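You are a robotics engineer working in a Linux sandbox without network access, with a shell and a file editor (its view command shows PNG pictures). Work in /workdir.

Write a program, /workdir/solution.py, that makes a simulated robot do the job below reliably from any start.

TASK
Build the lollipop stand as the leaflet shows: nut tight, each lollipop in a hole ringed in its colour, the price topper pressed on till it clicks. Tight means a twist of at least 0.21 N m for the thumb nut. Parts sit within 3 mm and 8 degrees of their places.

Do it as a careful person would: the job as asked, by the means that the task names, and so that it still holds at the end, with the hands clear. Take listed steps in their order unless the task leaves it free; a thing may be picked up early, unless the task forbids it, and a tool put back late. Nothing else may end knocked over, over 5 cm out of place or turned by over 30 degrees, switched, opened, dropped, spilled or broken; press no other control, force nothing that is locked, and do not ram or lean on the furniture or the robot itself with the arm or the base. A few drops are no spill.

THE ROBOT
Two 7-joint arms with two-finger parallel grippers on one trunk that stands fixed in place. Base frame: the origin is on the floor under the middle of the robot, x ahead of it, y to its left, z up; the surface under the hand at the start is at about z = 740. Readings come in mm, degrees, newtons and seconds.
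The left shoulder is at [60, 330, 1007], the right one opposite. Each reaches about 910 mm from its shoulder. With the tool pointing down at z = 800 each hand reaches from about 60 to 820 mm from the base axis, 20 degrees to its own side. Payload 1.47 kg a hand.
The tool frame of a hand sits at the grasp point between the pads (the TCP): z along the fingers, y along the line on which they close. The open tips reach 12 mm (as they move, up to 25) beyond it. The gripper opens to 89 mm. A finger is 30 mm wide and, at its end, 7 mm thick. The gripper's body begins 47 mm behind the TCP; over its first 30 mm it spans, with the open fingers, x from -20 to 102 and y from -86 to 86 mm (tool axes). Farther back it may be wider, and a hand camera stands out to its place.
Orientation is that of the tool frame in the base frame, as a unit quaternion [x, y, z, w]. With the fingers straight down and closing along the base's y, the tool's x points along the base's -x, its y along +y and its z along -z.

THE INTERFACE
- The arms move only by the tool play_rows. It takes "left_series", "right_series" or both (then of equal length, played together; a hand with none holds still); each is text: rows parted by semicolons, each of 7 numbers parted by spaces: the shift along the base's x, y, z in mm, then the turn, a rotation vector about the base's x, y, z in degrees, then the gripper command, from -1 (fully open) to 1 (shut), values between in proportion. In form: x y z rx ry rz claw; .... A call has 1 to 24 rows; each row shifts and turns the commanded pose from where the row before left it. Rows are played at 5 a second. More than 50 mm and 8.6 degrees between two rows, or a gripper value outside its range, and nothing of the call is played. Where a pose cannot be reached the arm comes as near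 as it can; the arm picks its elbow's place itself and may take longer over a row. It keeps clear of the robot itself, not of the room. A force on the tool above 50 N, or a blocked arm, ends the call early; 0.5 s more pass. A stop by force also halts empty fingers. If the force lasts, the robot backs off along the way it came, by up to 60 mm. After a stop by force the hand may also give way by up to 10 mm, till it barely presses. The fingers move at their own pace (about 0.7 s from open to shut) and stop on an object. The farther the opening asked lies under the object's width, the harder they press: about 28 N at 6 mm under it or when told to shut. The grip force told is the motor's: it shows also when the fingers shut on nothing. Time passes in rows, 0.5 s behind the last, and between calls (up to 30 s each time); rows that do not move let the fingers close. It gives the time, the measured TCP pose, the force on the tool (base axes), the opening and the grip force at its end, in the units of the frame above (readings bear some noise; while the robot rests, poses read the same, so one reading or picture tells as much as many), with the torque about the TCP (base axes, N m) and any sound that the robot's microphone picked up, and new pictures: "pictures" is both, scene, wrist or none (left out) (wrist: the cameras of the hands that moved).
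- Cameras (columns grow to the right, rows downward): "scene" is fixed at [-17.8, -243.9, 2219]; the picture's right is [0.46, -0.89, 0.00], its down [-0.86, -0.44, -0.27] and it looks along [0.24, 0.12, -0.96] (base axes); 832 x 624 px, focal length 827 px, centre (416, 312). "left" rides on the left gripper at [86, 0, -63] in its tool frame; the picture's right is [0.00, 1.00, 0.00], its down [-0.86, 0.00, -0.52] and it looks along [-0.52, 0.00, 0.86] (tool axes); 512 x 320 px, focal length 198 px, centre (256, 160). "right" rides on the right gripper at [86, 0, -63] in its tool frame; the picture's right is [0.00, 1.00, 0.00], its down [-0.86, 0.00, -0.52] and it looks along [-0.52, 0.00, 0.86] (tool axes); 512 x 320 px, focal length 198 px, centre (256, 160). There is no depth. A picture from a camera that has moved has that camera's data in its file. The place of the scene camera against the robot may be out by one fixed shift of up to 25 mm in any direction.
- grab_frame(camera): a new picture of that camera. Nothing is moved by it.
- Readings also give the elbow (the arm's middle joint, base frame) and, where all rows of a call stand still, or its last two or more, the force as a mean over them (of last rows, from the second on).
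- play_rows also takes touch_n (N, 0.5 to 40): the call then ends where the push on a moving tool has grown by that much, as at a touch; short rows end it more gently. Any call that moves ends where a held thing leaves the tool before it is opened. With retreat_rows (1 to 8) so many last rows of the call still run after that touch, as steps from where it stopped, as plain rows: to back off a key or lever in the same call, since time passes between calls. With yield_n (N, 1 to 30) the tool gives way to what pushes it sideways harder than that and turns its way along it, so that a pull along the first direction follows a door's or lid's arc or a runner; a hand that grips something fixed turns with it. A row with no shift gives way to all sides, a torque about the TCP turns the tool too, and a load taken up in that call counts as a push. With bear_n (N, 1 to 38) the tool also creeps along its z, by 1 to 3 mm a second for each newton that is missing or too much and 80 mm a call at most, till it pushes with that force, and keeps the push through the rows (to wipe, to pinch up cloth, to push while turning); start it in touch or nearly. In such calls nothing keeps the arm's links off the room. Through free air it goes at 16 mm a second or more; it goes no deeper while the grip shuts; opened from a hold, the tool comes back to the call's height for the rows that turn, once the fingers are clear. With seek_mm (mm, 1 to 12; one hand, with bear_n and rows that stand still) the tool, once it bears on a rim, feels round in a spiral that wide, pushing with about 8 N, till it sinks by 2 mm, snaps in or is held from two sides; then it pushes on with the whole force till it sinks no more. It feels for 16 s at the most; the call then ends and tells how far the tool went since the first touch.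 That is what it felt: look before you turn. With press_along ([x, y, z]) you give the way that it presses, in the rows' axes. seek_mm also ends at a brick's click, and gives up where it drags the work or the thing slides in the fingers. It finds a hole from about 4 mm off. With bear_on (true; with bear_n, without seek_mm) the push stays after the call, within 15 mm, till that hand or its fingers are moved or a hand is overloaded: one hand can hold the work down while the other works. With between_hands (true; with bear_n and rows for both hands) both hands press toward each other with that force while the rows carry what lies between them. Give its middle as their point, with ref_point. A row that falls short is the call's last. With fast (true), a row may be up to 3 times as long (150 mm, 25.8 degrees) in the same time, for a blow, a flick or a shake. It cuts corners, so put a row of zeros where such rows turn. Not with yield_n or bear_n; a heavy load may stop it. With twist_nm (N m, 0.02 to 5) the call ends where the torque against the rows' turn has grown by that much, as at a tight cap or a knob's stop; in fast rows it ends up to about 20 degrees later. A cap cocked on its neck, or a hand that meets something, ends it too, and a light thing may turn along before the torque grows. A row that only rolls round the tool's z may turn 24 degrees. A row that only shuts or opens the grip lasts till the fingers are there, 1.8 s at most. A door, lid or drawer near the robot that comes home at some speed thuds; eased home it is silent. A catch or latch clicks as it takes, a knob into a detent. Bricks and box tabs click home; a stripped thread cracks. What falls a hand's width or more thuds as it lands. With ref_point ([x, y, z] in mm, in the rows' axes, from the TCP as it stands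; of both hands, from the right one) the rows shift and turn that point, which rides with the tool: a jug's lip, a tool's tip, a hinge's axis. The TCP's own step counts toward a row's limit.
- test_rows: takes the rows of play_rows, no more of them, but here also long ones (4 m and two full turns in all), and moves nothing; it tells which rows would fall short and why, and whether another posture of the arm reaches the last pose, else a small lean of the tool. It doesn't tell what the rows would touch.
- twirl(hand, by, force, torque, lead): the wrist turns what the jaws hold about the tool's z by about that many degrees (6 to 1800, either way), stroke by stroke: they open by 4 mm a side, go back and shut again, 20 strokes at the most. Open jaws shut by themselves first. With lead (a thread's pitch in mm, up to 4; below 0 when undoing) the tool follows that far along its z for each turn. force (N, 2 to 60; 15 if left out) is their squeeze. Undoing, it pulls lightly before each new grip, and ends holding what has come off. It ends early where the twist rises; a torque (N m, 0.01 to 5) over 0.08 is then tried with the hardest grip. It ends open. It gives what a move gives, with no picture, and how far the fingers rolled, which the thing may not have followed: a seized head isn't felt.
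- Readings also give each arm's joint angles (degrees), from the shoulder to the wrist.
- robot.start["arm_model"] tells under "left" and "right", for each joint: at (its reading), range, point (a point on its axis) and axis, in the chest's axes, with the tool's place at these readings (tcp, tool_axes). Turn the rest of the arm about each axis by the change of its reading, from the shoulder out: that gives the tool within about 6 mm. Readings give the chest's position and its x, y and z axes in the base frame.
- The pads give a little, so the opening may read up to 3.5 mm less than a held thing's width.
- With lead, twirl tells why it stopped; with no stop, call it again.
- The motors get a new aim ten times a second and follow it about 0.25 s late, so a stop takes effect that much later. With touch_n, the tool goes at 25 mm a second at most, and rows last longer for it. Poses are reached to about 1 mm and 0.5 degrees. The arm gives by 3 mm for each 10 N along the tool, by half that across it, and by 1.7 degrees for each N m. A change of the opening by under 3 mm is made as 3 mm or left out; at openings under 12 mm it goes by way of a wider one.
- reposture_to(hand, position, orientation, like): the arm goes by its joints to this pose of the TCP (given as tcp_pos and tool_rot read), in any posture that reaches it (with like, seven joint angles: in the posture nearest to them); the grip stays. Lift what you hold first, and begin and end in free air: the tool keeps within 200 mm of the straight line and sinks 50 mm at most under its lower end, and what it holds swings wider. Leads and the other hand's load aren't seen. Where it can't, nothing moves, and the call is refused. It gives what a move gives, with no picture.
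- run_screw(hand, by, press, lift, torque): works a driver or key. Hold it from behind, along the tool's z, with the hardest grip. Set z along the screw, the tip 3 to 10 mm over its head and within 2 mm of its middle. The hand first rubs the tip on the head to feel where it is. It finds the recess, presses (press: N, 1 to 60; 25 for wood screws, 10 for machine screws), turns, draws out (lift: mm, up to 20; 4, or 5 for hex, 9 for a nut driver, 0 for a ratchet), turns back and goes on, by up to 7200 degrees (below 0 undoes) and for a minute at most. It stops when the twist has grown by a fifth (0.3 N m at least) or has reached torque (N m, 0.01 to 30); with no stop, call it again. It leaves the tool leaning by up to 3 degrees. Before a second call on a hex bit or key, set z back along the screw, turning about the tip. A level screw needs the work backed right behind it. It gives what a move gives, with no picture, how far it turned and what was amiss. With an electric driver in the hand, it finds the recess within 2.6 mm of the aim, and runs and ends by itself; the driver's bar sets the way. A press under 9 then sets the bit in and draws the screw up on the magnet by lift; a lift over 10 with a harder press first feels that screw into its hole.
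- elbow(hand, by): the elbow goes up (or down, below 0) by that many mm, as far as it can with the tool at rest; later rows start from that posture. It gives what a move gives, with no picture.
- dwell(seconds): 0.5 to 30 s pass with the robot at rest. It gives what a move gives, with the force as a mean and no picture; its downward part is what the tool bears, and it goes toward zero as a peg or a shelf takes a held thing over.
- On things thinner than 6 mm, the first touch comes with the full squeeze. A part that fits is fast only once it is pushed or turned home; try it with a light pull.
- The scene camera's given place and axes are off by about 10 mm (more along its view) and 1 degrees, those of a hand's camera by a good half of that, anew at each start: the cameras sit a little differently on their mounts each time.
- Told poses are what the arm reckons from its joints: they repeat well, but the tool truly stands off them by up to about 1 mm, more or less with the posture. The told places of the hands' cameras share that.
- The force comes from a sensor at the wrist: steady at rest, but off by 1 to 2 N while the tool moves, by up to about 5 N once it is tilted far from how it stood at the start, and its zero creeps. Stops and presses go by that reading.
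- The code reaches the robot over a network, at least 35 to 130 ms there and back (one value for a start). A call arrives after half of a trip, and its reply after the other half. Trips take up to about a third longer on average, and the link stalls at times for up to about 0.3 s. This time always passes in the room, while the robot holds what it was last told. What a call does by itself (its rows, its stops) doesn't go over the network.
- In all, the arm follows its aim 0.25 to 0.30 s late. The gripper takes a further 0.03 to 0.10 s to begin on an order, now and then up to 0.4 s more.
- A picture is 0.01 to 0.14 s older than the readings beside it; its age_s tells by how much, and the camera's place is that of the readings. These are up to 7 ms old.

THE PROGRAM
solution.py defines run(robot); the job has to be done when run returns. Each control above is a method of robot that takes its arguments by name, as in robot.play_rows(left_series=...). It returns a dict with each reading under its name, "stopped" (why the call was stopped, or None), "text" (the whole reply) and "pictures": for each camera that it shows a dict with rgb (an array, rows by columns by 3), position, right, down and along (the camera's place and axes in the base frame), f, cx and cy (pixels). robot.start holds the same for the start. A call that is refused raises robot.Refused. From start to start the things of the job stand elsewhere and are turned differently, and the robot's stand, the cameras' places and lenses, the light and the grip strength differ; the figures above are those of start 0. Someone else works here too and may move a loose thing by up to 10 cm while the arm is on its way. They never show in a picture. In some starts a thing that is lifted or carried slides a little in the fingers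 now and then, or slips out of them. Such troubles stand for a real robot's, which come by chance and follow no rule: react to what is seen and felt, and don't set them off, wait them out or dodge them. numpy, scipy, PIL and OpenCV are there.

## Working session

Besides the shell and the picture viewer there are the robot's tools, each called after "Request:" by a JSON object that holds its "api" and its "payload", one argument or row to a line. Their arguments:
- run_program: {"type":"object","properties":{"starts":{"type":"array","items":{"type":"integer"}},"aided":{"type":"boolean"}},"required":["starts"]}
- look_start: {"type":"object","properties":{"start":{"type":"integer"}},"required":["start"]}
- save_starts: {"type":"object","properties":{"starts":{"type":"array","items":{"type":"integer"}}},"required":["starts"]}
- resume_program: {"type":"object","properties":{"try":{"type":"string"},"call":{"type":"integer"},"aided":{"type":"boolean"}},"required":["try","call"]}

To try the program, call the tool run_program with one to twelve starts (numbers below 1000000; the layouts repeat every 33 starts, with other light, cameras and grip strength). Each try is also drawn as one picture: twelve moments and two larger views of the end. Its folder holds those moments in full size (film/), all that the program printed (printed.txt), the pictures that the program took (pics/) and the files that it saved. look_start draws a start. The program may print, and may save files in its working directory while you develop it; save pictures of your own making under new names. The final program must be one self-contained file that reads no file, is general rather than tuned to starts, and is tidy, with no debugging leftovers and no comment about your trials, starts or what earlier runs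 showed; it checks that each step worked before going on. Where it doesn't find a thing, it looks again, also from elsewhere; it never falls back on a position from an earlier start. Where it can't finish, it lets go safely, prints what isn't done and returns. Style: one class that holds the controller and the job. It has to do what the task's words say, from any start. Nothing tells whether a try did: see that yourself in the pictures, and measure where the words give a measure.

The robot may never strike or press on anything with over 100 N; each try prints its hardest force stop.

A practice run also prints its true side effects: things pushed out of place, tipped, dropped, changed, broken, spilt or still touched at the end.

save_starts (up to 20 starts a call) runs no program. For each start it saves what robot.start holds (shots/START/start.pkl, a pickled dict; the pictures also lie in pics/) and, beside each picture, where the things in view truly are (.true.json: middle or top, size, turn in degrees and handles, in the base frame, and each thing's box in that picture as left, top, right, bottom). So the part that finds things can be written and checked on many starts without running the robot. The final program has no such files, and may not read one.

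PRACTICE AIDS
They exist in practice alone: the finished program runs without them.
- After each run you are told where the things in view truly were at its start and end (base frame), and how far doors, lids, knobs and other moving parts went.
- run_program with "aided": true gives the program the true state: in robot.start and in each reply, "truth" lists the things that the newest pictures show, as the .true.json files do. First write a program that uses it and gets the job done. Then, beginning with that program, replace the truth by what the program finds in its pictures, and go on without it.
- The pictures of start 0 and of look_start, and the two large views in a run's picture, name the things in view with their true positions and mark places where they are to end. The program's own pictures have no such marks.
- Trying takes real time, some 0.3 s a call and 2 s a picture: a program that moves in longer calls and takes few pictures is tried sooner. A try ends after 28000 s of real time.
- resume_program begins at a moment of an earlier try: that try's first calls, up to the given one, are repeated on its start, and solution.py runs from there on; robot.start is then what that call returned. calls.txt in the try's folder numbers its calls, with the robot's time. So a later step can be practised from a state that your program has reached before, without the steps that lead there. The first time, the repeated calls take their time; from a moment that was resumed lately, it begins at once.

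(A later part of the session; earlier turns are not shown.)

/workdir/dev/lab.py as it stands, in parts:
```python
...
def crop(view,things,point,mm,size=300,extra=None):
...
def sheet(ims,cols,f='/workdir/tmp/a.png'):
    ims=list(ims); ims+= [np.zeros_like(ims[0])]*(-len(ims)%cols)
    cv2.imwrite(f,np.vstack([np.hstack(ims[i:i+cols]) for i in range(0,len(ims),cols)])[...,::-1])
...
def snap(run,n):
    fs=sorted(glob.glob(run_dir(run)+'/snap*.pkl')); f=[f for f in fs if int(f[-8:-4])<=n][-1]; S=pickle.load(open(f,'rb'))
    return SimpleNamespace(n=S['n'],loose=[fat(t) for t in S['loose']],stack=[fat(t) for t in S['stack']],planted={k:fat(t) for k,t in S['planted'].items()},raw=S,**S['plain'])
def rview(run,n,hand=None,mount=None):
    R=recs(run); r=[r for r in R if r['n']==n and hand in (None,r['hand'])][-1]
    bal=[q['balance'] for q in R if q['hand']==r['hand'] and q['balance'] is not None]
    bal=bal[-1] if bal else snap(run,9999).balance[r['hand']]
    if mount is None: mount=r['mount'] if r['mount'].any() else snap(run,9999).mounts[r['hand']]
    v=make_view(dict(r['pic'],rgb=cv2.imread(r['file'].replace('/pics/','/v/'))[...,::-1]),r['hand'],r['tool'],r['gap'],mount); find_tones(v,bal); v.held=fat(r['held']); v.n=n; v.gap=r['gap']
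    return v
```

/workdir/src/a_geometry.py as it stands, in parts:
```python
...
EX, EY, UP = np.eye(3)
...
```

```bash
cd /workdir; cat src/p_job.py
```

```text
    # ------------------------------------------------------------ the column

    def lying(self, kind):
        things = [t for t in self.loose if t.kind == kind]
        if not things:
            raise Setback(f"no {kind} is to be seen")
        return things

    def holes(self, colour):
        """The free holes ringed in a colour: each as its tier's place in the stack and its ring's number."""
        return [(k, n) for k, part in enumerate(self.stack) for n, ring in enumerate(RINGS.get(part.kind, ()))
                if ring[0] == colour and (k, n) not in self.planted]

    def standing(self, hole):
        """A lollipop as it stands in a hole."""
        colour = RINGS[self.stack[hole[0]].kind][hole[1]][0]
        return make_thing(colour, self.hole_place(hole) + (STICK - HOLE_DEPTH) * UP, DOWN)

    def hole_place(self, hole):
        part = self.stack[hole[0]]
        return part.place + part.rot @ RINGS[part.kind][hole[1]][1]

    def finished_solid(self):
        """The stand as it will be."""
        foot = self.stack[0]
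        parts = [make_thing(kind, foot.place + seat * UP, foot.rot) for kind, seat, _ in COLUMN]
        return solid_of([foot, *parts, *(make_thing(colour, p.place + p.rot @ at + (STICK - HOLE_DEPTH) * UP, DOWN)
                                         for p in parts for colour, at in RINGS.get(p.kind, ()))])

    def crowding(self):
        """The loose parts that the finished stand would cover or keep the hands from."""
        axis, stand = self.stack[0].place, self.finished_solid()
        fixed = solid_of([t for t in self.loose if t.kind in FIXTURES])
        for thing in self.loose:
            near = norm(solid_of([thing])[:, :2] - axis[:2]).min()
            if thing.kind not in (*FIXTURES, "large tier") and near < 190:
                if near < 104 or best_grasp(self.arms, all_grasps(thing), np.r_[stand, fixed], limit=4) is None:
                    yield thing

    def make_room(self):
        """Moves aside what lies too near the foot, while the hands can still get at it."""
        for thing in list(self.crowding()):
            if best_grasp(self.arms, all_grasps(thing), self.solid(thing)) is not None:
                self.relocate(thing, HANDS if thing.kind in LYING else ["left"])

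    def plan_threading(self, kind, seat, leans):
        """The best part of a kind, with a grasp that brings it onto the post; and the hands that reach the post."""
        foot, yaws = self.stack[0], np.arange(0, 360, 10)
        solid = solid_of(self.loose + self.stack[1:]) if leans[0] else self.solid()
        costs = {(h, lean): delivery_costs(self.arms[h], [upright_grip(kind, foot.place + seat * UP, yaw, lean) for yaw in yaws],
                                           50, solid, POST_TOP + 15 - seat) + 0.5 * (h not in self.sighted)
                 for h in HANDS for lean in leans}

        def sequel_for(thing):
            def sequel(hand, grasp):
                spins = yaws - grasp.yaw
                if kind in RINGS:
                    spins = azimuth(foot.rot[:, 0]) - azimuth(thing.rot[:, 0]) + np.arange(0, 360, 90)
                dear = costs[hand, grasp.lean][np.round((grasp.yaw + spins) / 10).astype(int) % len(yaws)]
                dear = dear + np.abs(wrap(spins)) / 300
                return dear.min(), spins[dear.argmin()]
            return sequel
        plans = [(best_grasp(self.arms, upright_grasps(t, leans), self.solid(t), sequel_for(t)), t) for t in self.lying(kind)]
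        able = [h for h in HANDS if any(np.isfinite(costs[h, lean]).any() for lean in leans)]
        return *min(plans, key=lambda plan: plan[0].cost if plan[0] else np.inf), able

    def thread(self, kind, seat, leans):
        """Brings a part down the post onto its seat."""
        self.sight_stand("left")
        if kind == "large tier":
            self.make_room()
        for _ in range(5):
            grasp, thing, able = self.plan_threading(kind, seat, leans)
            if not able:
                raise Setback("no hand reaches the post")
            if grasp is None:
                self.relocate(thing, able[:1])
            elif grasp.hand not in self.sighted:
                self.sight_stand(grasp.hand)
            else:
                break
        else:
            raise Setback(f"no hand can bring the {kind} to the post")
        hand = grasp.hand
        self.pick(thing, grasp)
        yaw = azimuth(self.carried(hand).rot[:, 0]) + grasp.plan
        if kind in RINGS:
            yaw += wrap(azimuth(self.stack[0].rot[:, 0]) - yaw, 90)
        self.travel(hand, self.on_post(hand, POST_TOP + 15, yaw), look=True)
        self.check_stand(hand)
        self.lower(hand, seat, yaw)
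        part = altered(self.carried(hand), place=self.stack[0].place + seat * UP)
        self.stack.append(altered(part, rot=turn(azimuth(part.rot[:, 0]) * UP)))
        if kind == "nut":
            self.held[hand] = None
            self.screw(hand)
        else:
            self.release(hand, 50)
        self.shift(hand, (TABLE + POST_TOP + 45 - self.aim[hand][0][2]) * UP, step=25, look=True)
        self.check_stand(hand)

    def on_post(self, hand, height, yaw):
        """The tool's pose that holds its part upright on the post's axis."""
        return compose((self.stack[0].place + height * UP, turn(yaw * UP)), inverse(pose_of(self.held[hand])))

    def check_stand(self, hand):
        """Checks the stand's place by a hand's newest picture, as far as its load leaves the stand in sight."""
        view, gauge = self.view(hand), self.gauge()
        if self.held[hand] is not None:
            view = behind(view, [self.carried(hand)])
        seen = fit([altered(gauge, views=[view])], (8, 4, 2, 1.5))
        if seen.sighted >= 40 and (seen.support < 0.3 or norm(seen.place - gauge.place) > 5):
            raise Setback("the stand is not where it was")

    def lower(self, hand, seat, yaw):
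        """Lowers a held part over the stud and along the post till it bears on its seat."""
        held, twists, stalls = self.held[hand], [7, -7, 14, -14, 22, -22, 30, -30, 38, -38, 45], 0
        end = seat + 7 * (held.kind == "nut")
        self.settle(hand, self.on_post(hand, POST_TOP + 3, yaw), held.place)
        while stalls < 3:
            height = self.height(hand)
            if height < end - 9:
                raise Setback(f"the {held.kind} met no seat")
            goal, step = next((goal, step) for goal, step in ((POST_TOP - 8, 2), (max(TAPER[1], end + 6), 5),
                                                              (max(TAPER[0], end + 6), 3), (end + 6, 5), (end - 12, 2))
                              if goal < height - 2)
            if not self.shift(hand, (goal - height) * UP, step=step, touch_n=4):
                continue
            height = self.height(hand)
            if height < end + 2.5:
                return
            self.move(hand, rest=3, bear_n=5, seek_mm=4 + 3 * stalls if height > POST_TOP - 6 else 2, press_along=[0, 0, -1])
            if self.height(hand) < height - 2:
                stalls = 0
            elif height < min(end + 12, POST_TOP - 8):
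                return
            elif held.kind in RINGS and TAPER[0] < height < TAPER[1] and twists:
                self.shift(hand, (TAPER[1] - height) * UP, step=5)
                self.settle(hand, self.on_post(hand, TAPER[1], yaw + twists.pop(0)), held.place)
            else:
                stalls += 1
        raise Setback(f"the {held.kind} does not go down the post")

    def height(self, hand):
        """How high over the table a hand has its load."""
        self.check_load(hand)
        return self.carried(hand).place[2] - TABLE

    def screw(self, hand):
        """Turns the nut between the fingers down the thread till it is tight."""
        for _ in range(6):
            stopped = self.call("twirl", hand=hand, by=1080, force=20, torque=TIGHT, lead=PITCH)["stopped"]
            self.aim[hand], self.gap[hand] = self.pose(hand), self.opening(hand)
            if stopped and "torque asked for" in stopped:
                self.tight = True
                return
        raise Setback("the nut does not come tight")

    # --------------------------------------------------------- the lollipops

    def plan_passing(self, kind, targets):
        """The best thing of a kind, with a grasp from which the other hand can stand it at one of the targets.

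        The targets are places for the thing, by a key each."""
        solid, ends = self.solid(), {}
        yaws = np.arange(0, 360, 15) if kind in COLOURS else azimuth(self.gauge().rot[:, 0]) + np.arange(0, 360, 90)
        for hand in HANDS:
            for lean in (0, -10, -20):
                options = [(key, (place - rot @ axial_grip(kind, lean)[0], rot))
                           for key, place in targets.items() for rot in (tool_axes(yaw, lean) for yaw in yaws)]
                costs = delivery_costs(self.arms[hand], [pose for _, pose in options], 36, solid, 50)
                if kind in COLOURS:
                    mouths = np.array([self.hole_place(hole) for hole, _ in options])
                    costs += blindness([raised(pose, HOLE_DEPTH + 8) for _, pose in options], mouths, solid)
                ends[hand, lean] = costs.min() + abs(lean + 5) / 15 + 0.5 * (hand not in self.sighted), options[costs.argmin()]

        def sequel_for(thing):
            def sequel(hand, grasp):
                giving, best = compose(inverse(pose_of(thing)), grasp.pose), (np.inf, None)
                for lean in (0, -10, -20):
                    cost, (key, pose) = ends[OTHER[hand], lean]
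                    for taking in taking_poses(kind, giving, lean) if cost < best[0] else ():
                        total = cost + tightness(passing_room(giving, grasp.width + 22, taking), 15, 5)
                        best = min(best, (total, (lean, taking, key, pose)), key=lambda entry: entry[0])
                return best
            return sequel
        best = None, self.lying(kind)[0]
        for thing in self.lying(kind):
            grasp = best_grasp(self.arms, (socket_grasps if kind == "topper" else stick_grasps)(thing), self.solid(thing),
                               sequel_for(thing), best[0].cost if best[0] else np.inf)
            best = (grasp, thing) if grasp else best
        return best

    def fetch(self, kind, targets):
        """Gets a lollipop or the topper into the hand that is to stand it. Gives the hand, the target's key and the pose."""
        for _ in range(6):
            grasp, thing = self.plan_passing(kind, targets())
            if grasp is None:
                self.relocate(thing, HANDS)
            elif OTHER[grasp.hand] not in self.sighted:
                self.sight_stand(OTHER[grasp.hand])
            else:
                lean, taking, key, pose = grasp.plan
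                self.pick(thing, grasp)
                self.hand_over(grasp.hand, lean, taking)
                return OTHER[grasp.hand], key, pose
        raise Setback(f"no hand can bring the {kind} to the stand")

    def plant(self, colour):
        """Stands a lollipop in a free hole of its colour."""
        hand, hole, pose = self.fetch(colour, lambda: {hole: self.standing(hole).place for hole in self.holes(colour)})
        self.held[hand].slack = vec(1.2, 0.3, 3.5, 0.02, 0.02, 0.02)
        self.travel(hand, raised(pose, HOLE_DEPTH + 30), look=True)
        toward = unit(pose[1][:, 0] * vec(1, 1, 0))
        for offset in (0, 0, 2, -2, 3.5, -3.5):
            self.aim_stick(hand, self.find_ring(hand, hole), pose[1])
            if self.insert(hand, self.find_ring(hand, hole) + offset * toward, pose[1]):
                break
        else:
            raise self.mishap(hand, pose, f"the {colour} lollipop does not go into its hole")
        self.release(hand, 38)
        self.shift(hand, 45 * UP, step=15, look=True)
        self.planted[hole] = self.standing(hole)
        if shows(self.planted[hole], [self.view(hand)]) is False:
            raise Setback(f"the {colour} lollipop does not stand in its hole")

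    def find_ring(self, hand, hole):
        """The place of a hole, by its ring in a hand's newest picture."""
        held = self.held[hand]
        ring = fit([altered(held, place=self.hole_place(hole), rot=np.eye(3), parts=[spot(held.kind, 9.25, 0)],
                            solid=beads(0 * UP), slack=ROUND, views=[self.view(hand)])], (7, 4, 2, 1.5))
        if ring.support < 0.4:
            raise Setback(f"the {held.kind} ring is not where it was")
        return ring.place

    def insert(self, hand, mouth, rot):
        """Lowers the held stick into a hole, and tells whether it bears on the bottom.

        If it meets the tier's top instead, that tells just how far it stands out from the hand, and it is lifted again."""
        tip, pose = self.stick_pose(hand, mouth, rot)
        self.move(hand, raised(pose, 13), step=12)
        self.settle(hand, raised(pose, 7), tip)
        touched = self.shift(hand, -(HOLE_DEPTH + 14) * UP, step=2.5, touch_n=3)
        self.check_load(hand)
        depth, held = pose[0][2] - self.pose(hand)[0][2], self.held[hand]
        if touched and depth > 7:
            return True
        if touched:
            self.held[hand] = altered(held, place=held.place - (depth + 1) * held.rot[:, 2], slack=vec(2, 0.3, 0.3, 0.02, 0.02, 0.02))
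        self.shift(hand, (max(depth, 0) + 26) * UP, step=10, look=True)
        return False

    def aim_stick(self, hand, mouth, rot):
        """Holds a lollipop's tip before plain wood beside a hole, where it shows best, and measures how it points."""
        view, held, solid = self.view(hand), self.held[hand], self.solid()
        tip, (_, upright) = self.stick_pose(hand, mouth, rot)
        sight = unit(upright @ (CAMERA - tip))
        spots = mouth + np.concatenate([away * heading(np.arange(0, 360, 20.0)) for away in (18, 24)])
        patch = slab(14, 8, 0, 3)[:, :3] @ turn(azimuth(sight) * UP).T - 3 * unit(sight * vec(1, 1, 0))
        tips = spots + 18 / sight[2] * sight
        poses = [(place - upright @ tip, upright) for place in tips]
        axis = self.stack[0].place[:2]
        overhang = norm((spots[:, None] + patch)[..., :2] - axis).max(1) - norm(mouth[:2] - axis) - 9
        costs = (30 * (1 - shown([view], "wood", spots[:, None] + patch).mean(1)) + np.maximum(overhang, 0) / 2 + norm(tips - mouth) / 15
                 + blindness(poses, tips, solid) + tightness(self.room_along(hand, poses, solid, cKDTree(solid[:, :3]))[0], 10, 4))
        if np.isfinite(costs.min()):
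            self.move(hand, poses[costs.argmin()], step=15, look=True)
        view = self.view(hand)
        view = in_frame(view, *view.tool)
        head = fit([altered(held, views=[view])], (6, 3, 2, 1.5)).place
        way, clarity = held_stick(view, head, held.rot[:, 2])
        self.held[hand] = put(held, (head, frame(way, EX) if clarity > 0.2 else held.rot))
        if norm(rot @ self.held[hand].rot[:, 2] + UP) > 0.25:
            raise Setback(f"the {held.kind} lollipop sits askew in the fingers")

    def stick_pose(self, hand, target, rot):
        """A held stick's tip in the tool frame, and the tool's pose, near some axes, that stands it upright at a target."""
        held = self.held[hand]
        tip, rot = held.place + STICK * held.rot[:, 2], swing(rot @ held.rot[:, 2], -UP) @ rot
        return tip, (target - rot @ tip, rot)

    # ------------------------------------------------------------ the topper

    def crown(self):
        """Presses the price topper onto the stud till it clicks.

        It first sets the socket's rim on the stud, to feel how far the socket stands out from the hand."""
        hand, _, (place, rot) = self.fetch("topper", lambda: {"stud": self.stack[0].place + STUD * UP})
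        self.travel(hand, raised((place, rot), 45), look=True)
        self.check_stand(hand)
        view = self.view(hand)
        self.find_socket(hand, view)
        self.touch_stud(hand, rot, 8 * rot[:, 1], 10)
        self.held[hand].place = self.held[hand].place + (POST_TOP - self.height(hand)) * UP @ rot
        self.find_socket(hand, view)
        self.sounds = ""
        for reach in (4, 7, 10):
            self.shift(hand, (POST_TOP + 4 - self.height(hand)) * UP, step=5)
            self.touch_stud(hand, rot, 0 * UP, 4)
            self.move(hand, rest=8, bear_n=8, press_along=[0, 0, -1])
            if self.height(hand) > POST_TOP - 4:
                self.move(hand, rest=3, bear_n=8, seek_mm=reach, press_along=[0, 0, -1])
            if self.height(hand) < POST_TOP - 4:
                break
        else:
            raise Setback("the topper does not go onto the stud")
        self.press_home(hand)
        self.stack.append(put(self.held[hand], (self.stack[0].place + STUD * UP, self.carried(hand).rot)))
        self.release(hand, 30)
        self.shift(hand, 60 * UP, step=15)

    def find_socket(self, hand, view):
        """Measures in a view how far the held topper's socket lies off the tool's axis."""
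        held = self.held[hand]
        socket = fit([altered(held, parts=held.parts[:1], views=[in_frame(view, *view.tool)],
                              slack=vec(4, 0.5, 0.02, 0.02, 0.02, 0.02))], (6, 4, 2, 1.5))
        if socket.support < 0.3:
            raise Setback("the topper sits askew in the fingers")
        self.held[hand] = put(held, pose_of(socket))

    def touch_stud(self, hand, rot, aside, height):
        """Lowers the topper, from a height over the stud and so far aside of it, till it touches."""
        socket = self.held[hand].place
        self.settle(hand, (self.stack[0].place + (POST_TOP + height) * UP + aside - rot @ socket, rot), socket)
        if not self.shift(hand, -(height + 12) * UP, step=2, touch_n=3):
            raise Setback("the topper does not meet the stud")

    def press_home(self, hand):
        """Presses ever harder on the topper till it snaps; failing that, tries with a light pull whether it is fast."""
        for force in (16, 24, 32, 38, 38):
            if "snap" in self.sounds:
                break
            self.move(hand, rest=10, bear_n=force, press_along=[0, 0, -1])
        height = self.height(hand)
        self.move(hand, rest=6, bear_n=1, press_along=[0, 0, -1])
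        if "snap" not in self.sounds:
            self.shift(hand, 8 * UP, step=1, touch_n=3)
            if self.height(hand) > height + 2:
                raise Setback("the topper does not click")

    # --------------------------------------------------------------- the job

    def back_off(self, hand):
        """Takes a hand straight up from whatever it was at."""
        if self.held[hand] is None:
            self.grip(hand, max(self.gap[hand], min(self.opening(hand) + 15, 50)))
        place = self.aim[hand][0]
        near = self.stack and norm(place[:2] - self.stack[0].place[:2]) < 130
        clear = TABLE + (POST_TOP + (105 if self.held[hand] is not None else 70) if near else 110)
        if place[2] < clear:
            self.shift(hand, (clear - place[2]) * UP, step=20)

    def free_hands(self):
        """Lays down what the hands hold, and parks them."""
        for hand in HANDS:
            self.back_off(hand)
        for hand in sorted(HANDS, key=lambda h: self.held[h] is not None):
            if self.held[hand] is not None:
                self.lay_down(hand)
            self.park(hand)

    def persist(self, done, step, *arguments):
        """Works at a step till it is done; after a setback it frees the hands and takes a fresh look at everything."""
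        setbacks, troubled = 0, False
        while troubled or not done():
            try:
                if troubled:
                    self.free_hands()
                    self.survey()
                    troubled = False
                else:
                    step(*arguments)
                    setbacks = 0
            except Setback as setback:
                print(f"Setback: {setback}.")
                setbacks, troubled = setbacks + 1, True
                if setbacks > PATIENCE:
                    raise

    def undone(self):
        """What is still to do."""
        tasks = [f"put the {kind} on the post" for kind, _, _ in COLUMN[max(len(self.stack) - 1, 0):]]
        tasks += ["tighten the nut"] * (not self.tight)
        for colour in COLOURS:
            count = COUNTS[colour] - sum(t.kind == colour for t in self.planted.values())
            tasks += [f"stand {count} {colour} lollipop(s)"] * (count > 0)
        return tasks + ["press the topper on"] * (len(self.stack) < len(COLUMN) + 2)

    def work(self):
        """Does the leaflet's steps in their order, looks the stand over, and makes good what is missing."""
        self.persist(lambda: self.stack, self.find_foot)
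        for count, part in enumerate(COLUMN, 2):
            self.persist(lambda: len(self.stack) >= count, self.thread, *part)
        for _ in range(3):
            for colour in COLOURS:
                self.persist(lambda: not self.holes(colour), self.plant, colour)
            self.persist(lambda: len(self.stack) > len(COLUMN) + 1, self.crown)
            self.free_hands()
            self.survey()
            if not any(self.holes(colour) for colour in COLOURS):
                return

    def find_foot(self):
        self.survey()
        if not self.stack:
            raise Setback("the stand's foot is not to be seen")

    def let_go(self):
        """Frees the hands; where that fails, sets a load down gently right below its hand."""
        try:
            self.free_hands()
        except Setback:
            for hand in HANDS:
                if self.held[hand] is not None:
                    self.shift(hand, (TABLE - self.aim[hand][0][2]) * UP, step=5, touch_n=2.5)
                    self.release(hand, 50)
                    self.back_off(hand)

    def build(self):
        try:
            self.work()
        except Setback as setback:
            print(f"Stopping: {setback}.")
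        self.let_go()
        print("Not done: " + "; ".join(self.undone()) + "." if self.undone() else "The stand is built.")


def run(robot):
    StandBuilder(robot).build()
```

```bash
cd /workdir; cat dev/lab.py; cat dev/shim.py; cat lg; ls runs | tail -12; ./lg 025_start52 80 160 | cut -c1-220
```

```text
import pickle,glob,time,sys
for _f in sorted(glob.glob('/workdir/src/[a-l]_*.py')): exec(compile(open(_f).read(),_f,'exec'))
np.set_printoptions(precision=2,suppress=True,linewidth=170)
def rec_view(p,mount=np.zeros(6)):
    h=p['hand']; st=p['st']
    return make_view(p,h,(np.array(st[h+'_tcp_pos']),Rotation.from_quat(st[h+'_tool_rot']).as_matrix()),st[h+'_finger_gap'],mount)
def load_survey(s):
    D=pickle.load(open(sorted(glob.glob(f'/workdir/runs/01[5-7]_start{s}/views.pkl'))[-1],'rb'))
    V=[rec_view(p) for p in D['views']]
    bal={h:table_colour([v for v in V[:12] if v.hand==h]) for h in HANDS}
    for v in V: find_tones(v,bal[v.hand])
    return V,D
def draw(view,things,scale=1,extra=None):
    im=cv2.resize(view.rgb.clip(0,255).astype(np.uint8),None,fx=scale,fy=scale,interpolation=cv2.INTER_CUBIC)
    for t in things:
        for tone,pts,out in outline(view,t):
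            for q in ((project(view,pts)+0.5)*scale-0.5):
                if 0<=q[0]<im.shape[1]-1 and 0<=q[1]<im.shape[0]-1: im[int(round(q[1])),int(round(q[0]))]=(0,0,255)
        if getattr(t,'kind','') in ('red','green','yellow'):
            a,b=((project(view,t.place+np.outer([60,82.5],t.rot[:,2]))+0.5)*scale-0.5).round().astype(int)
            cv2.line(im,tuple(map(int,a)),tuple(map(int,b)),(255,0,255),1)
    if extra is not None:
        for q in ((project(view,extra)+0.5)*scale-0.5):
            if 0<=q[0]<im.shape[1]-1 and 0<=q[1]<im.shape[0]-1: im[int(round(q[1])),int(round(q[0]))]=(255,0,255)
    return im
def crop(view,things,point,mm,size=300,extra=None):
    c=project(view,point); d=((point-view.place)@view.rot)[2]; sc=size/(2*mm*view.f/d)
    M=np.array([[sc,0,size/2-sc*c[0]],[0,sc,size/2-sc*c[1]]]); im=cv2.warpAffine(np.float32(view.rgb),M,(size,size),flags=cv2.INTER_CUBIC).clip(0,255).astype(np.uint8)
    def dots(P,col):
        for q in project(view,P)*sc+M[:,2]:
            if 0<=q[0]<size-1 and 0<=q[1]<size-1: im[int(q[1]):int(q[1])+2,int(q[0]):int(q[0])+2]=col
    for t in things:
        for tone,pts,out in outline(view,t): dots(pts,(0,0,255))
        if getattr(t,'kind','') in ('red','green','yellow'): dots(t.place+np.outer([30,45,60,82.5],t.rot[:,2]),(255,0,255))
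    if extra is not None: dots(extra,(0,255,255))
    return im
def sheet(ims,cols,f='/workdir/tmp/a.png'):
    ims=list(ims); ims+= [np.zeros_like(ims[0])]*(-len(ims)%cols)
    cv2.imwrite(f,np.vstack([np.hstack(ims[i:i+cols]) for i in range(0,len(ims),cols)])[...,::-1])
def edge_cost(views,t,reach=3):
    E=[];n=0
    for v in views:
        for part,p,o in outline(v,t):
            ok=visible(v,p)
            if ok.sum()<3: continue
            off,good,sl=find_edges(v,part.tone,p[ok],o[ok],reach); E.append(off[good]/norm(sl[good]))
    return np.concatenate(E)
def solve_dims(views,t,build,d,refit,reach=4,n=6):
    d=np.array(d,float)
    def cost(d):
        t.parts=build(d); e=edge_cost(views,t,reach); return np.mean(np.log1p((e/0.8)**2))
    from scipy.optimize import minimize
    for it in range(n):
        d=minimize(cost,d,method='Nelder-Mead',options=dict(maxfev=25*len(d),initial_simplex=np.vstack([d,d+1.5*np.eye(len(d))]))).x
        c=cost(d); refit()
    return d,c
CAL0={'left':np.array([-1.09,2.97,12.08,.624,-.082,.589]),'right':np.array([2.8,1.6,5.35,.11,-.353,.275])}
def load_shots(run):
    V=[]
    for f in sorted(glob.glob('/workdir/runs/%s*/shot*.pkl'%run)):
        p=pickle.load(open(f,'rb')); v=rec_view(p,CAL0[p['hand']]); v.tag=p['tag']; mount_view(v,CAL0[v.hand]); V.append(v)
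    for h in HANDS:
        W=[v for v in V if v.hand==h]
        if W:
            bal=table_colour(W)
            for v in W: find_tones(v,bal)
    return V
def found_pts(v,t,reach=3):
    E=[]
    for part,p,o in outline(v,t):
        ok=visible(v,p)
        if ok.sum()<3: continue
        off,good,sl=find_edges(v,part.tone,p[ok],o[ok],reach); n=sl.copy(); sc=norm(n[:,:2]); n[:,2]=0
        E.append((p[ok]+(off/sc**2)[:,None]*n@v.rot.T)[good])
    return np.concatenate(E) if E else None
VERBOSE=False
CALIBRATING=('foot','large tier','small tier','block','spacer','collar','nut')
def survey(V):
    m={h:np.zeros(6) for h in HANDS}
    big=detect(V,('foot','large tier','block'),WHOLE_TABLE,rough=True)
    for t in big: t.views=V
    fit(big,(14,8,5,3,2),m)
    T=big+detect(V,[k for k in SEARCH],WHOLE_TABLE,big)
    fit([t for t in T if t.kind in CALIBRATING],(3,2),m)
    for t in T:
        if t.kind in COLOURS: fit_lollipop(t,(3,2))
        elif t.kind not in CALIBRATING: fit([t],(3,2))
    return T,m
def compare(T,truth):
    out=[]; seen=set()
    for t in truth:
        k={'stand foot':'foot','thumb nut':'nut','price topper':'topper'}.get(t['name'],t['name'].replace(' lollipop','')); c=vec(*t['centre'])
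        P=[x.place+35*x.rot[:,2] if k in COLOURS else x.place+UP*t['size'][2]/2 for x in T if x.kind==k]
        if not P: out.append((k,'MISSING')); continue
        i=np.argmin(norm(np.array(P)-c)); e=P[i]-c
        if norm(e)>3: out.append((k,c.astype(int).tolist(),e.round(1).tolist()))
    return out

def fat(d): return None if d is None else altered(make_thing(d['kind'],d['place'],d['rot']),**{k:v for k,v in d.items() if k!='kind'})
def run_dir(run): return sorted(glob.glob('/workdir/runs/%s*'%run))[-1]
def recs(run):
    f=open(run_dir(run)+'/views.pkl','rb'); R=[]
    while True:
        try: R.append(pickle.load(f))
        except EOFError: return R
def snap(run,n):
    fs=sorted(glob.glob(run_dir(run)+'/snap*.pkl')); f=[f for f in fs if int(f[-8:-4])<=n][-1]; S=pickle.load(open(f,'rb'))
    return SimpleNamespace(n=S['n'],loose=[fat(t) for t in S['loose']],stack=[fat(t) for t in S['stack']],planted={k:fat(t) for k,t in S['planted'].items()},raw=S,**S['plain'])
def rview(run,n,hand=None,mount=None):
    R=recs(run); r=[r for r in R if r['n']==n and hand in (None,r['hand'])][-1]
    bal=[q['balance'] for q in R if q['hand']==r['hand'] and q['balance'] is not None]
    bal=bal[-1] if bal else snap(run,9999).balance[r['hand']]
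    if mount is None: mount=r['mount'] if r['mount'].any() else snap(run,9999).mounts[r['hand']]
    v=make_view(dict(r['pic'],rgb=cv2.imread(r['file'].replace('/pics/','/v/'))[...,::-1]),r['hand'],r['tool'],r['gap'],mount); find_tones(v,bal); v.held=fat(r['held']); v.n=n; v.gap=r['gap']
    return v
# dev only: logs calls, records views and snapshots; resumes from /workdir/dev/resume.txt
import re as _re, pickle as _pk, time as _tm, traceback as _tb, os as _os, sys as _sys
np.set_printoptions(precision=1, suppress=True, linewidth=200)
_B = StandBuilder
def _slim(t):
    return None if t is None else {k: v for k, v in vars(t).items() if k in ('kind', 'place', 'rot', 'width', 'support', 'stick', 'tries', 'seen_by')}
def _fat(d):
    return None if d is None else altered(make_thing(d['kind'], d['place'], d['rot']), **{k: v for k, v in d.items() if k not in ('kind',)})
class StandBuilder(_B):
    def __init__(s, robot):
        s.n = 0; s.lg = open('log.txt', 'w', buffering=1); s.vf = open('views.pkl', 'wb'); s.pic = {}; s.depth = 0
        snap = None
        if 'arm_model' not in robot.start or robot.start.get('t', 0) > 1:
            f = open('/workdir/dev/resume.txt').read().split()
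            snap = _pk.load(open(f'/workdir/runs/{f[0]}/snap{int(f[1]):04d}.pkl', 'rb'))
            for k in ('arm_model', 'chest position', 'chest axes'): robot.start.setdefault(k, snap['start'][k])
        s.start0 = {k: robot.start[k] for k in ('arm_model', 'chest position', 'chest axes')}
        super().__init__(robot)
        if snap:
            s.n = snap['n']
            for k, v in snap['plain'].items(): setattr(s, k, v)
            s.sounds = ''
            s.loose = [_fat(t) for t in snap['loose']]; s.stack = [_fat(t) for t in snap['stack']]
            s.planted = {k: _fat(t) for k, t in snap['planted'].items()}; s.held = {k: _fat(t) for k, t in snap['held'].items()}
            s.references = []
            for d, vs in snap['references']:
                t = _fat(d); t.views = [_load_view(v, s) for v in vs]; s.references.append(t)
    def note(s, *a): print(*a, file=s.lg)
    def snap(s):
        skip = ('robot', 'state', 'arms', 'loose', 'stack', 'planted', 'held', 'references', 'n', 'lg', 'vf', 'pic', 'start0', 'depth')
        _pk.dump(dict(n=s.n, start=s.start0, plain={k: v for k, v in vars(s).items() if k not in skip},
                      loose=[_slim(t) for t in s.loose], stack=[_slim(t) for t in s.stack], planted={k: _slim(t) for k, t in s.planted.items()},
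                      held={k: _slim(t) for k, t in s.held.items()},
                      references=[(_slim(t), [v.rec for v in t.views]) for t in s.references]), open(f'snap{s.n:04d}.pkl', 'wb'))
    def call(s, control, **o):
        try: r = super().call(control, **o)
        except Setback as e:
            s.note('REFUSED', control, str(e)[:300], {k: str(v)[:200] for k, v in o.items()}); raise
        s.n += 1
        if control == 'test_rows':
            if 'fall short' in r['text']: s.note('  %4d test' % s.n, r['text'][:200])
            return r
        for h in (r.get('pictures') or {}): s.pic[h] = s.n
        hs = [h for h in HANDS if h + '_series' in o or o.get('hand') == h]
        extra = [l for l in r['text'].split('\n') if not l.startswith(('left_', 'right_', 'chest', 't:', 'left joints', 'right joints', 'pictures'))]
        opt = ' '.join(f'{k}={v}' for k, v in o.items() if not k.endswith('_series') and k not in ('pictures', 'hand', 'position', 'orientation', 'like'))
        rows = max([o[k].count(';') + 1 for k in o if k.endswith('_series')] + [0])
        s.note('  %4d %6.1f' % (s.n, r.get('t', 0)), '' if control == 'play_rows' else control, f'r{rows}', opt, '[pic]' if r.get('pictures') else '',
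               *[f"{h[0]} {s.state[h + '_tcp_pos']} g{s.opening(h)} F{s.state[h + '_ft_force']}{(' M' + str(s.state[h + '_moment'])) if len(o) > 2 else ''} J{np.round(s.state[h + '_joint angles']).astype(int).tolist()} e{s.state[h + '_elbow'][2]:.0f}".replace(', ', ',') for h in hs],
               _re.sub('the force on the tool changed[^|]*', 'TOUCH', ' | '.join(extra))[:400] if extra else '')
        return r
    def view(s, hand):
        v = super().view(hand); p = s.state['pictures'][hand]
        _os.makedirs('v', exist_ok=True); _f = _os.path.abspath(f'v/{s.pic.get(hand, s.n):03d}_{hand}.png')
        if not _os.path.exists(_f): cv2.imwrite(_f, v.rgb[..., ::-1])
        v.rec = dict(file=_f, n=s.pic.get(hand, s.n), hand=hand, tool=v.tool, gap=s.opening(hand), mount=s.mounts[hand].copy(),
                     balance=s.balance.get(hand), held=_slim(s.held[hand]), pic={k: p[k] for k in ('position', 'right', 'down', 'along', 'f', 'cx', 'cy')})
        _pk.dump(v.rec, s.vf); s.vf.flush()
        return v
def _load_view(rec, s):
    v = make_view(dict(rec['pic'], rgb=cv2.imread(rec['file'].replace('/pics/','/v/'))[..., ::-1]), rec['hand'], rec['tool'], rec['gap'], s.mounts[rec['hand']])
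    find_tones(v, s.balance[rec['hand']]); v.rec = rec
    return v
def _brief(a):
    if isinstance(a, SimpleNamespace):
        if hasattr(a, 'kind'): return f'{a.kind}{a.place}' + (f' az{azimuth(a.rot[:, 2]):.0f} el{np.degrees(np.arcsin(a.rot[2, 2])):.0f}' if a.kind in LYING else f' yaw{azimuth(a.rot[:, 0]):.1f}') + f' s{a.support:.2f}'
        if hasattr(a, 'opening'): return f'grasp({getattr(a, "hand", "")} {a.pose[0]} lean{split_rotation(a.pose[1])[0]} yaw{split_rotation(a.pose[1])[1]:.0f} o{a.opening} w{a.width} c{a.cost:.1f})'
    if isinstance(a, tuple) and len(a) == 2 and np.shape(a[1]) == (3, 3): return f'pose({a[0]} lean{split_rotation(a[1])[0]} yaw{split_rotation(a[1])[1]:.0f})'
    if isinstance(a, (list, tuple)): return '(' + ','.join(_brief(x) for x in a[:5]) + ')' if not (a and hasattr(a[0], 'rgb')) else f'{len(a)}views'
    if callable(a) or isinstance(a, dict): return '.'
    return str(np.round(a, 1)) if isinstance(a, (float, np.ndarray)) else str(a)
def _trace(name, top=False, after=None):
    f = getattr(StandBuilder, name, None)
    if f is None: return
    def g(s, *a, **k):
        if top and not any(s.held.values()): s.snap()
        s.note('#' * (1 + s.depth), name, *[_brief(x) for x in a], f'@{s.n}'); s.depth += 1; t0 = _tm.process_time()
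        try: r = f(s, *a, **k)
        except Setback as e:
            if not getattr(e, 'told', 0): s.note('!! SETBACK', e); e.told = 1; print(f'[{s.n} {name}]', end=' ')
            raise
        finally: s.depth -= 1
        if after: s.note('   =>', name, after(s, r, *a), 'cpu%.1f' % (_tm.process_time() - t0))
        return r
    setattr(StandBuilder, name, g)
for _n in ('thread', 'plant', 'crown', 'free_hands'): _trace(_n, True)
for _n in ('pick', 'hand_over', 'relocate', 'lay_down', 'lower', 'screw', 'nudge', 'dislodge'): _trace(_n, after=lambda s, r, *a: [_brief(t) for t in s.held.values() if t is not None])
_trace('survey', True, lambda s, r: f'missing {s.missing()} planted {len(s.planted)} mounts {s.mounts}\n      ' + '\n      '.join(_brief(t) + f' st{t.stick:.2f}' for t in s.stack[:1] + s.loose))
_trace('sight_stand', after=lambda s, r, h: f'{_brief(s.stack[0])} {_brief(s.gauge())} {s.mounts[h]}')
_trace('find_socket', after=lambda s, r, h, *a: f'{s.held[h].place}')
_trace('check_stand', after=lambda s, r, *a: _brief(s.gauge()))
_trace('aim_stick', after=lambda s, r, h, *a: f'hole {a[0]} tip {s.held[h].place + STICK * s.held[h].rot[:, 2]} head {s.held[h].place}')
if _os.path.exists('/workdir/dev/patch.py'): exec(open('/workdir/dev/patch.py').read())
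def run(robot):
    b = StandBuilder(robot)
    try: b.build()
    except Exception: print(_tb.format_exc()[-900:]); b.note(_tb.format_exc())
    b.snap(); print('calls', b.n, 't', b.state['t'], 'cpu %.0f' % _tm.process_time(), 'stack', len(b.stack), 'planted', len(b.planted), 'tight', b.tight)
#!/bin/bash
# lg RUN FROM TO [grep]: log lines between two call numbers
awk -v a=$2 -v b=$3 '{ if ($1 ~ /^[0-9]+$/) n=$1+0 } n>=a && n<=b' /workdir/runs/$1*/log.txt | sed -E 's/ J\[[^]]*\] e[0-9]+//g; s/ M\[[^]]*\]//g; s/press_along=\[0, 0, -1\]//; s/stopped in row.*TOUCH/T/; s/ +/ /g; s/mounts .*//' | grep -E "${4:-.}" | cut -c1-${W:-190}
024_start33
024_start37
024_start41
024_start43
025_start40
025_start47
025_start49
025_start50
025_start51
025_start52
025_start53
025_start54
 80 153.3 r14 touch_n=4 l [565.8,193.1,832.6] g31.6 F[0.3,-0.1,-3.6] 
 81 155.2 r10 touch_n=4 l [565.7,193.2,826.2] g31.6 F[0.6,-0.5,-2.1] T
 => lower ['large tier[15. -0. 47.2] yaw-114.2 s0.87'] cpu0.0
 82 156.2 r1 l [565.7,193.2,826.3] g50.4 F[-0.3,-0.4,0.3] 
 83 159.0 r7 [pic] l [565.1,193.1,959.8] g50.4 F[0.4,-0.2,0.1] 
## check_stand left @83
 => check_stand large tier[571.7 201.7 778. ] yaw-8.2 s0.87 cpu0.0
# thread spacer 80 (22,28) @83
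## sight_stand left @83
 => sight_stand foot[571.7 201.7 740. ] yaw81.8 s0.99 large tier[571.7 201.7 778. ] yaw-8.2 s0.87 [-3.5 1.1 1.7 -0.4 -0.4 0.2] cpu0.0
## pick spacer[428.1 560.6 740. ] yaw-0.0 s0.97 grasp(left [430.9 553. 770.2] lean[20.7 7.5 0. ] yaw110 o50 w29.7 c0.0) @83
 86 163.1 r13 [pic] l [430.3,555.0,844.1] g50.4 F[-0.5,-0.7,0.5] 
 87 163.9 r1 l [430.9,554.6,801.5] g50.4 F[-0.1,-0.2,0.6] 
 88 166.0 r7 touch_n=5 l [431.6,553.7,769.2] g50.4 F[0.0,-0.4,0.6] 
 89 167.2 r2 [pic] l [431.0,553.7,769.2] g29.5 F[-0.3,-0.2,0.2] 
 90 168.2 r2 l [431.1,553.6,781.1] g29.5 F[-0.1,-0.2,0.0] 
 91 169.4 r3 l [430.8,553.3,843.9] g25.9 F[0.2,-0.2,0.1] 
!! SETBACK the spacer has slipped out of the left hand
# free_hands @91
 92 170.4 r1 l [431.2,553.4,844.3] g41.2 F[-0.3,-0.3,0.5] 
 93 171.3 r1 l [430.9,553.3,849.1] g41.2 F[-0.1,-0.1,0.0] 
 94 172.1 r1 r [309.2,-559.7,1040.7] g88.8 F[-0.7,-0.7,0.1] 
 96 175.7 r14 l [310.6,562.1,1040.1] g41.2 F[-0.2,-0.2,0.4] 
# survey @96
 97 178.9 r13 [pic] l [470.9,101.7,1009.9] g88.8 F[-0.2,0.3,0.4] r [468.5,-499.9,1010.6] g88.8 F[-0.8,-0.6,-0.3] 
 98 180.8 r6 [pic] l [469.5,292.3,1010.0] g88.8 F[0.2,-0.4,0.4] r [468.6,-309.6,1010.9] g88.8 F[-0.4,-0.7,-0.2] 
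 99 183.4 r6 [pic] l [470.6,481.2,1009.7] g88.8 F[0.2,-0.1,0.0] r [468.7,-119.7,1010.4] g88.8 F[-0.7,-0.1,-0.3] 
 100 187.5 r17 [pic] l [569.2,561.2,1009.5] g88.8 F[0.2,0.2,-0.2] r [568.3,-39.6,1010.2] g88.8 F[0.1,-0.4,-0.3] 
 101 190.2 r6 [pic] l [568.9,372.3,1010.0] g88.8 F[-0.4,0.4,-0.4] r [567.7,-229.8,1010.7] g88.8 F[-0.4,-0.2,-0.4] 
 102 192.2 r6 [pic] l [569.0,182.1,1010.5] g88.8 F[0.2,0.1,-0.5] r [567.5,-420.3,1010.7] g88.8 F[0.0,-0.1,0.1] 
 => survey missing [] planted 0 
 foot[571.7 201.6 740. ] yaw81.8 s0.99 st1.00
 block[ 504.7 -184.9 740. ] yaw0.0 s0.89 st1.00
 leaflet[727.6 216.3 740. ] yaw-2.7 s0.57 st1.00
 small tier[449.6 708.6 740. ] yaw4.2 s0.89 st1.00
 peg block[530.8 -29.5 740. ] yaw0.1 s0.76 st1.00
 topper[ 640.6 -270.8 750.7] az-52 el-6 s0.72 st1.00
 spacer[466.4 637.2 740. ] yaw0.0 s0.45 st1.00
 nut[352.7 194.7 740. ] yaw-0.0 s0.72 st1.00
 collar[404.9 411.5 740. ] yaw0.0 s0.95 st1.00
 red[449.4 -43.5 752.5] az-95 el-7 s0.81 st0.38
 red[605.7 -91.7 752.5] az2 el-7 s0.79 st0.38
 red[460.4 74.3 752.5] az116 el-7 s0.78 st0.44
 red[ 518.6 -273. 752.5] az20 el-7 s0.73 st0.45
 green[ 325.7 -205.7 752.5] az82 el-7 s0.83 st0.45
 green[391.4 157.4 752.5] az-121 el-7 s0.82 st0.43
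 green[ 717.7 -205.9 752.5] az-129 el-7 s0.81 st0.49
 green[352.4 -41.1 752.5] az-112 el-7 s0.77 st0.43
 yellow[389. -18.8 752.5] az96 el-7 s0.80 st0.47
 yellow[ 474. -305.7 752.5] az68 el12 s0.77 st0.49
 yellow[305.6 -42.8 752.5] az120 el-7 s0.72 st0.49
 yellow[733.6 -40.5 752.5] az-148 el-7 s0.70 st0.45 cpu8.5
# thread spacer 80 (22,28) @102
## sight_stand left @102
 => sight_stand foot[571.7 201.6 740. ] yaw81.8 s0.99 large tier[571.7 201.6 778. ] yaw-8.0 s0.87 [-3.5 1.1 1.7 -0.4 -0.4 0.2] cpu0.0
## pick spacer[466.4 637.2 740. ] yaw0.0 s0.45 grasp(left [467.8 629.2 770.2] lean[21.7 3.8 0. ] yaw100 o50 w29.7 c1.4) @102
 104 203.4 r7 r [309.2,-560.0,1040.7] g88.8 F[-0.6,-0.3,0.3] 
 105 206.0 reposture_to r0 r [309.7,-560.4,1040.3] g88.8 F[-0.8,-0.1,0.1] 
 107 209.2 r12 [pic] l [466.3,631.1,844.5] g49.6 F[-0.3,-0.6,0.7] 
 108 210.2 r1 l [467.4,630.2,801.9] g49.6 F[-0.1,-0.4,0.1] 
 109 212.2 r7 touch_n=5 l [467.3,630.5,769.9] g49.6 F[-0.6,-0.4,0.6] 
 110 213.6 r2 [pic] l [467.5,630.4,770.1] g29.5 F[-0.3,-0.6,1.0] 
 111 214.7 r2 l [466.7,629.7,781.7] g29.5 F[-0.2,-0.5,0.1] 
 112 215.9 r3 l [466.4,630.0,844.6] g29.5 F[-0.3,-0.5,0.0] 
 => pick ['spacer[ 5. -0. 30.5] yaw-80.7 s0.45'] cpu0.1
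 116 220.6 r17 [pic] l [571.3,196.9,960.9] g29.5 F[-0.3,-0.4,0.3] 
## check_stand left @116
 => check_stand large tier[571.7 201.6 778. ] yaw-8.0 s0.87 cpu0.0
## lower left 80 0.0 @116
 117 221.6 r2 l [571.3,196.6,948.3] g29.5 F[0.2,-0.6,0.1] 
 118 222.7 r2 l [572.2,195.4,948.4] g29.5 F[-0.1,-0.4,0.0] 
 119 223.7 r2 l [572.2,195.5,948.4] g29.5 F[-0.3,-0.3,0.0] 
 120 225.2 r6 touch_n=4 l [573.3,195.6,946.7] g29.5 F[-0.6,0.0,0.9] T
 121 242.4 r4 bear_n=5 seek_mm=4 l [572.5,195.0,946.5] g29.5 F[0.9,0.1,5.3] the left tool went since the first touch: [-0.7, -0.6, -0.2]
 122 243.5 r5 touch_n=4 l [571.7,194.8,946.3] g29.5 F[0.1,-0.1,0.6] T
 123 260.8 r4 bear_n=5 seek_mm=7 l [573.4,188.5,946.3] g29.5 F[1.5,1.2,4.2] the left tool went since the first touch: [1.7, -6.0, 0.0]
 124 261.9 r5 touch_n=4 l [572.6,187.6,946.3] g29.5 F[-0.2,-0.6,0.8] T
 125 275.9 r4 bear_n=5 seek_mm=10 l [571.0,179.6,872.5] g29.5 F[-0.1,-0.3,0.4] the left tool went since the first touch: [-1.8, -8.3, -73.7]
 126 277.4 r4 touch_n=4 l [571.2,179.5,855.8] g29.2 F[-0.3,0.2,0.7] 
 127 279.1 r9 touch_n=4 l [571.2,179.0,850.0] g29.2 F[-0.2,-0.4,0.5] T
 => lower ['spacer[ 5. -0. 30.5] yaw-80.7 s0.45'] cpu0.1
 128 280.3 r1 l [571.2,179.0,850.0] g50.4 F[0.2,-0.5,0.1] 
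 129 282.2 r6 [pic] l [571.4,179.0,961.4] g50.4 F[-0.2,-0.1,0.1] 
## check_stand left @129
 => check_stand large tier[571.7 201.6 778. ] yaw-8.0 s0.87 cpu0.0
# thread small tier 102 (0,-12,12) @129
## sight_stand left @129
 => sight_stand foot[571.7 201.6 740. ] yaw81.8 s0.99 large tier[571.7 201.6 778. ] yaw-8.0 s0.87 [-3.5 1.1 1.7 -0.4 -0.4 0.2] cpu0.0
## pick small tier[449.6 708.6 740. ] yaw4.2 s0.89 grasp(left [449.6 708.6 784.3] lean[0. 0. 0.] yaw130 o50 w32.0 c0.0) @129
 131 286.9 r14 [pic] l [451.2,707.6,859.0] g50.4 F[0.1,0.2,0.0] 
 132 287.8 r1 l [451.4,708.4,817.5] g50.4 F[0.7,0.3,0.6] 
 133 290.5 r7 touch_n=5 l [449.1,708.6,785.1] g50.4 F[0.4,0.4,0.1] 
 134 292.0 r2 [pic] l [449.0,708.5,784.0] g31.6 F[0.1,0.5,-0.2] 
 135 293.0 r2 l [449.3,708.3,796.6] g31.6 F[-0.4,0.1,-0.9] 
 136 294.2 r3 l [448.6,708.2,859.5] g31.6 F[-0.1,0.3,-1.2] 
 => pick ['small tier[ 0.5 -0. 44. ] yaw-54.0 s0.74'] cpu0.1
 140 298.9 r17 [pic] l [572.5,201.7,975.4] g31.6 F[0.1,0.4,-1.2] 
## check_stand left @140
 => check_stand large tier[571.7 201.6 778. ] yaw-8.0 s0.87 cpu0.0
## lower left 102 351.8 @140
 141 299.9 r2 l [572.6,201.8,963.1] g31.6 F[-0.1,0.2,-1.1] 
 142 301.0 r2 l [572.7,201.9,963.3] g31.6 F[-0.1,0.2,-1.5] 
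 143 302.0 r2 l [571.6,201.6,963.3] g31.6 F[0.2,-0.1,-1.3] 
 144 303.8 r6 touch_n=4 l [571.7,201.6,951.7] g31.6 F[0.1,0.1,-1.3] 
 145 305.8 r7 touch_n=4 l [571.3,202.2,920.2] g31.6 F[0.4,0.2,-1.2] 
 146 308.2 r9 touch_n=4 l [571.4,202.4,895.2] g31.6 F[1.1,1.8,-1.4] 
 147 309.1 r1 touch_n=4 l [571.6,202.5,891.9] g31.6 F[-0.2,1.7,-0.4] 
 148 311.5 r9 touch_n=4 l [571.9,202.5,873.3] g31.6 F[0.2,2.9,0.0] 
!! SETBACK the small tier met no seat
# free_hands @148
 149 313.7 r8 l [571.7,201.8,1021.3] g31.6 F[-0.6,0.3,-1.8] 
 150 314.6 r1 r [309.8,-559.5,1040.2] g88.8 F[-0.8,-0.1,0.1] 
## lay_down left @150
 152 316.7 r7 l [567.6,460.5,858.9] g31.6 F[-0.1,0.1,-1.0] 
 153 317.9 r3 l [567.1,460.0,798.4] g31.6 F[-0.1,0.3,-1.0] 
 154 320.0 r7 touch_n=2.5 l [567.5,460.4,783.8] g31.6 F[0.0,0.6,0.3] T
 155 321.0 r1 l [567.5,460.4,783.8] g49.9 F[-0.2,0.6,0.5] 
 156 322.2 r3 l [566.8,460.4,858.2] g49.9 F[-0.2,0.5,-0.6] 
 => lay_down [] cpu0.1
 158 325.7 r13 l [310.8,560.4,1039.9] g49.9 F[0.0,0.8,-0.2] 
# survey @158
 159 328.9 r13 [pic] l [470.8,100.0,1009.5] g88.8 F[-0.2,0.1,0.1] r [471.1,-500.2,1010.3] g88.8 F[-0.8,0.0,0.3] 
 160 330.8 r6 [pic] l [470.4,290.7,1010.1] g88.8 F[-0.3,0.3,0.1] r [470.7,-309.5,1009.8] g88.8 F[-0.7,-0.3,-0.3] 
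```

```bash
cd /workdir; cat > tmp/v1.py <<'E'
exec(open('/workdir/dev/lab.py').read())
run='025_start52'
ims=[]
S=snap(run,102); sp=[t for t in S.loose if t.kind=='spacer'][0]
for n in (99,100,107,110):
    v=rview(run,n,'left'); ims.append(crop(v,[sp],sp.place+10*UP,45,330))
S0=snap(run,83); sp0=[t for t in S0.loose if t.kind=='spacer'][0]
for n in (86,89):
    v=rview(run,n,'left'); ims.append(crop(v,[sp0],sp0.place+10*UP,45,330))
for n in (116,129):
    v=rview(run,n,'left'); ims.append(crop(v,[],S.stack[0].place+(190 if n==116 else 80)*UP,45,330))
sheet(ims,4)
E
python tmp/v1.py
```

```text
Traceback (most recent call last):
  File "/workdir/tmp/v1.py", line 6, in <module>
    v=rview(run,n,'left'); ims.append(crop(v,[sp],sp.place+10*UP,45,330))
  File "<string>", line 110, in rview
IndexError: list index out of range
```

View /workdir/tmp/a.png

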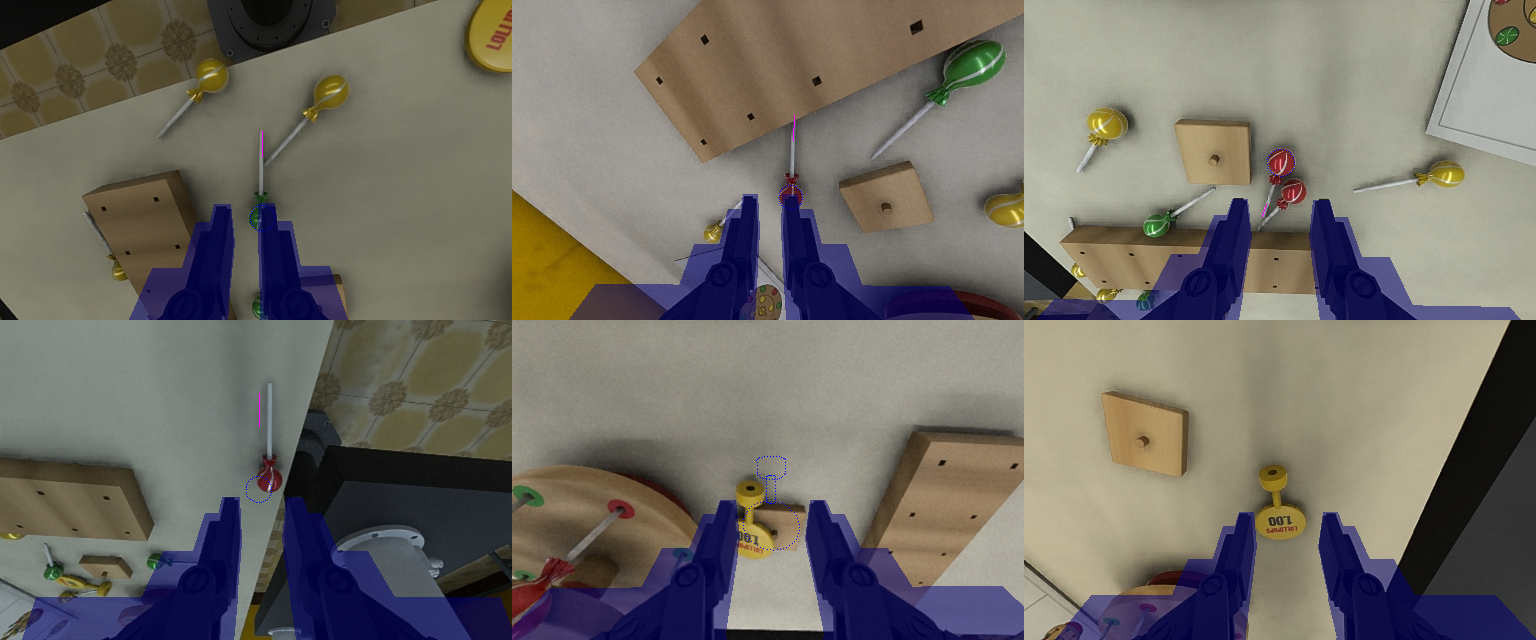

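```bash
cd /workdir; ls runs/025_start52/pics | sed -n 1,60p | tr '\n' ' '; cat > tmp/v1.py <<'E'
exec(open('/workdir/dev/lab.py').read())
run='025_start52'
ims=[]
S=snap(run,102); sp=[t for t in S.loose if t.kind=='spacer'][0]
for n in (99,100,107):
    v=rview(run,n,'left'); ims.append(crop(v,[sp],sp.place+10*UP,45,330))
S0=snap(run,83); sp0=[t for t in S0.loose if t.kind=='spacer'][0]
for n in (86,):
    v=rview(run,n,'left'); ims.append(crop(v,[sp0],sp0.place+10*UP,45,330))
for n in (116,129):
    v=rview(run,n,'left'); ims.append(crop(v,[],S.stack[0].place+(190 if n==116 else 80)*UP,45,330))
sheet(ims,3)
E
python tmp/v1.py
```

```text
000_left.json 000_left.png 000_right.json 000_right.png 000_scene.json 000_scene.png 001_left.json 001_left.png 001_right.json 001_right.png 002_left.json 002_left.png 002_right.json 002_right.png 004_left.json 004_left.png 004_right.json 004_right.png 005_left.json 005_left.png 005_right.json 005_right.png 007_left.json 007_left.png 007_right.json 007_right.png 008_left.json 008_left.png 008_right.json 008_right.png 017_left.json 017_left.png 020_left.json 020_left.png 022_left.json 022_left.png 025_left.json 025_left.png 029_left.json 029_left.png 031_left.json 031_left.png 033_left.json 033_left.png 036_left.json 036_left.png 038_left.json 038_left.png 042_left.json 042_left.png 049_left.json 049_left.png 060_left.json 060_left.png 064_left.json 064_left.png 068_left.json 068_left.png 084_left.json 084_left.png 
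```

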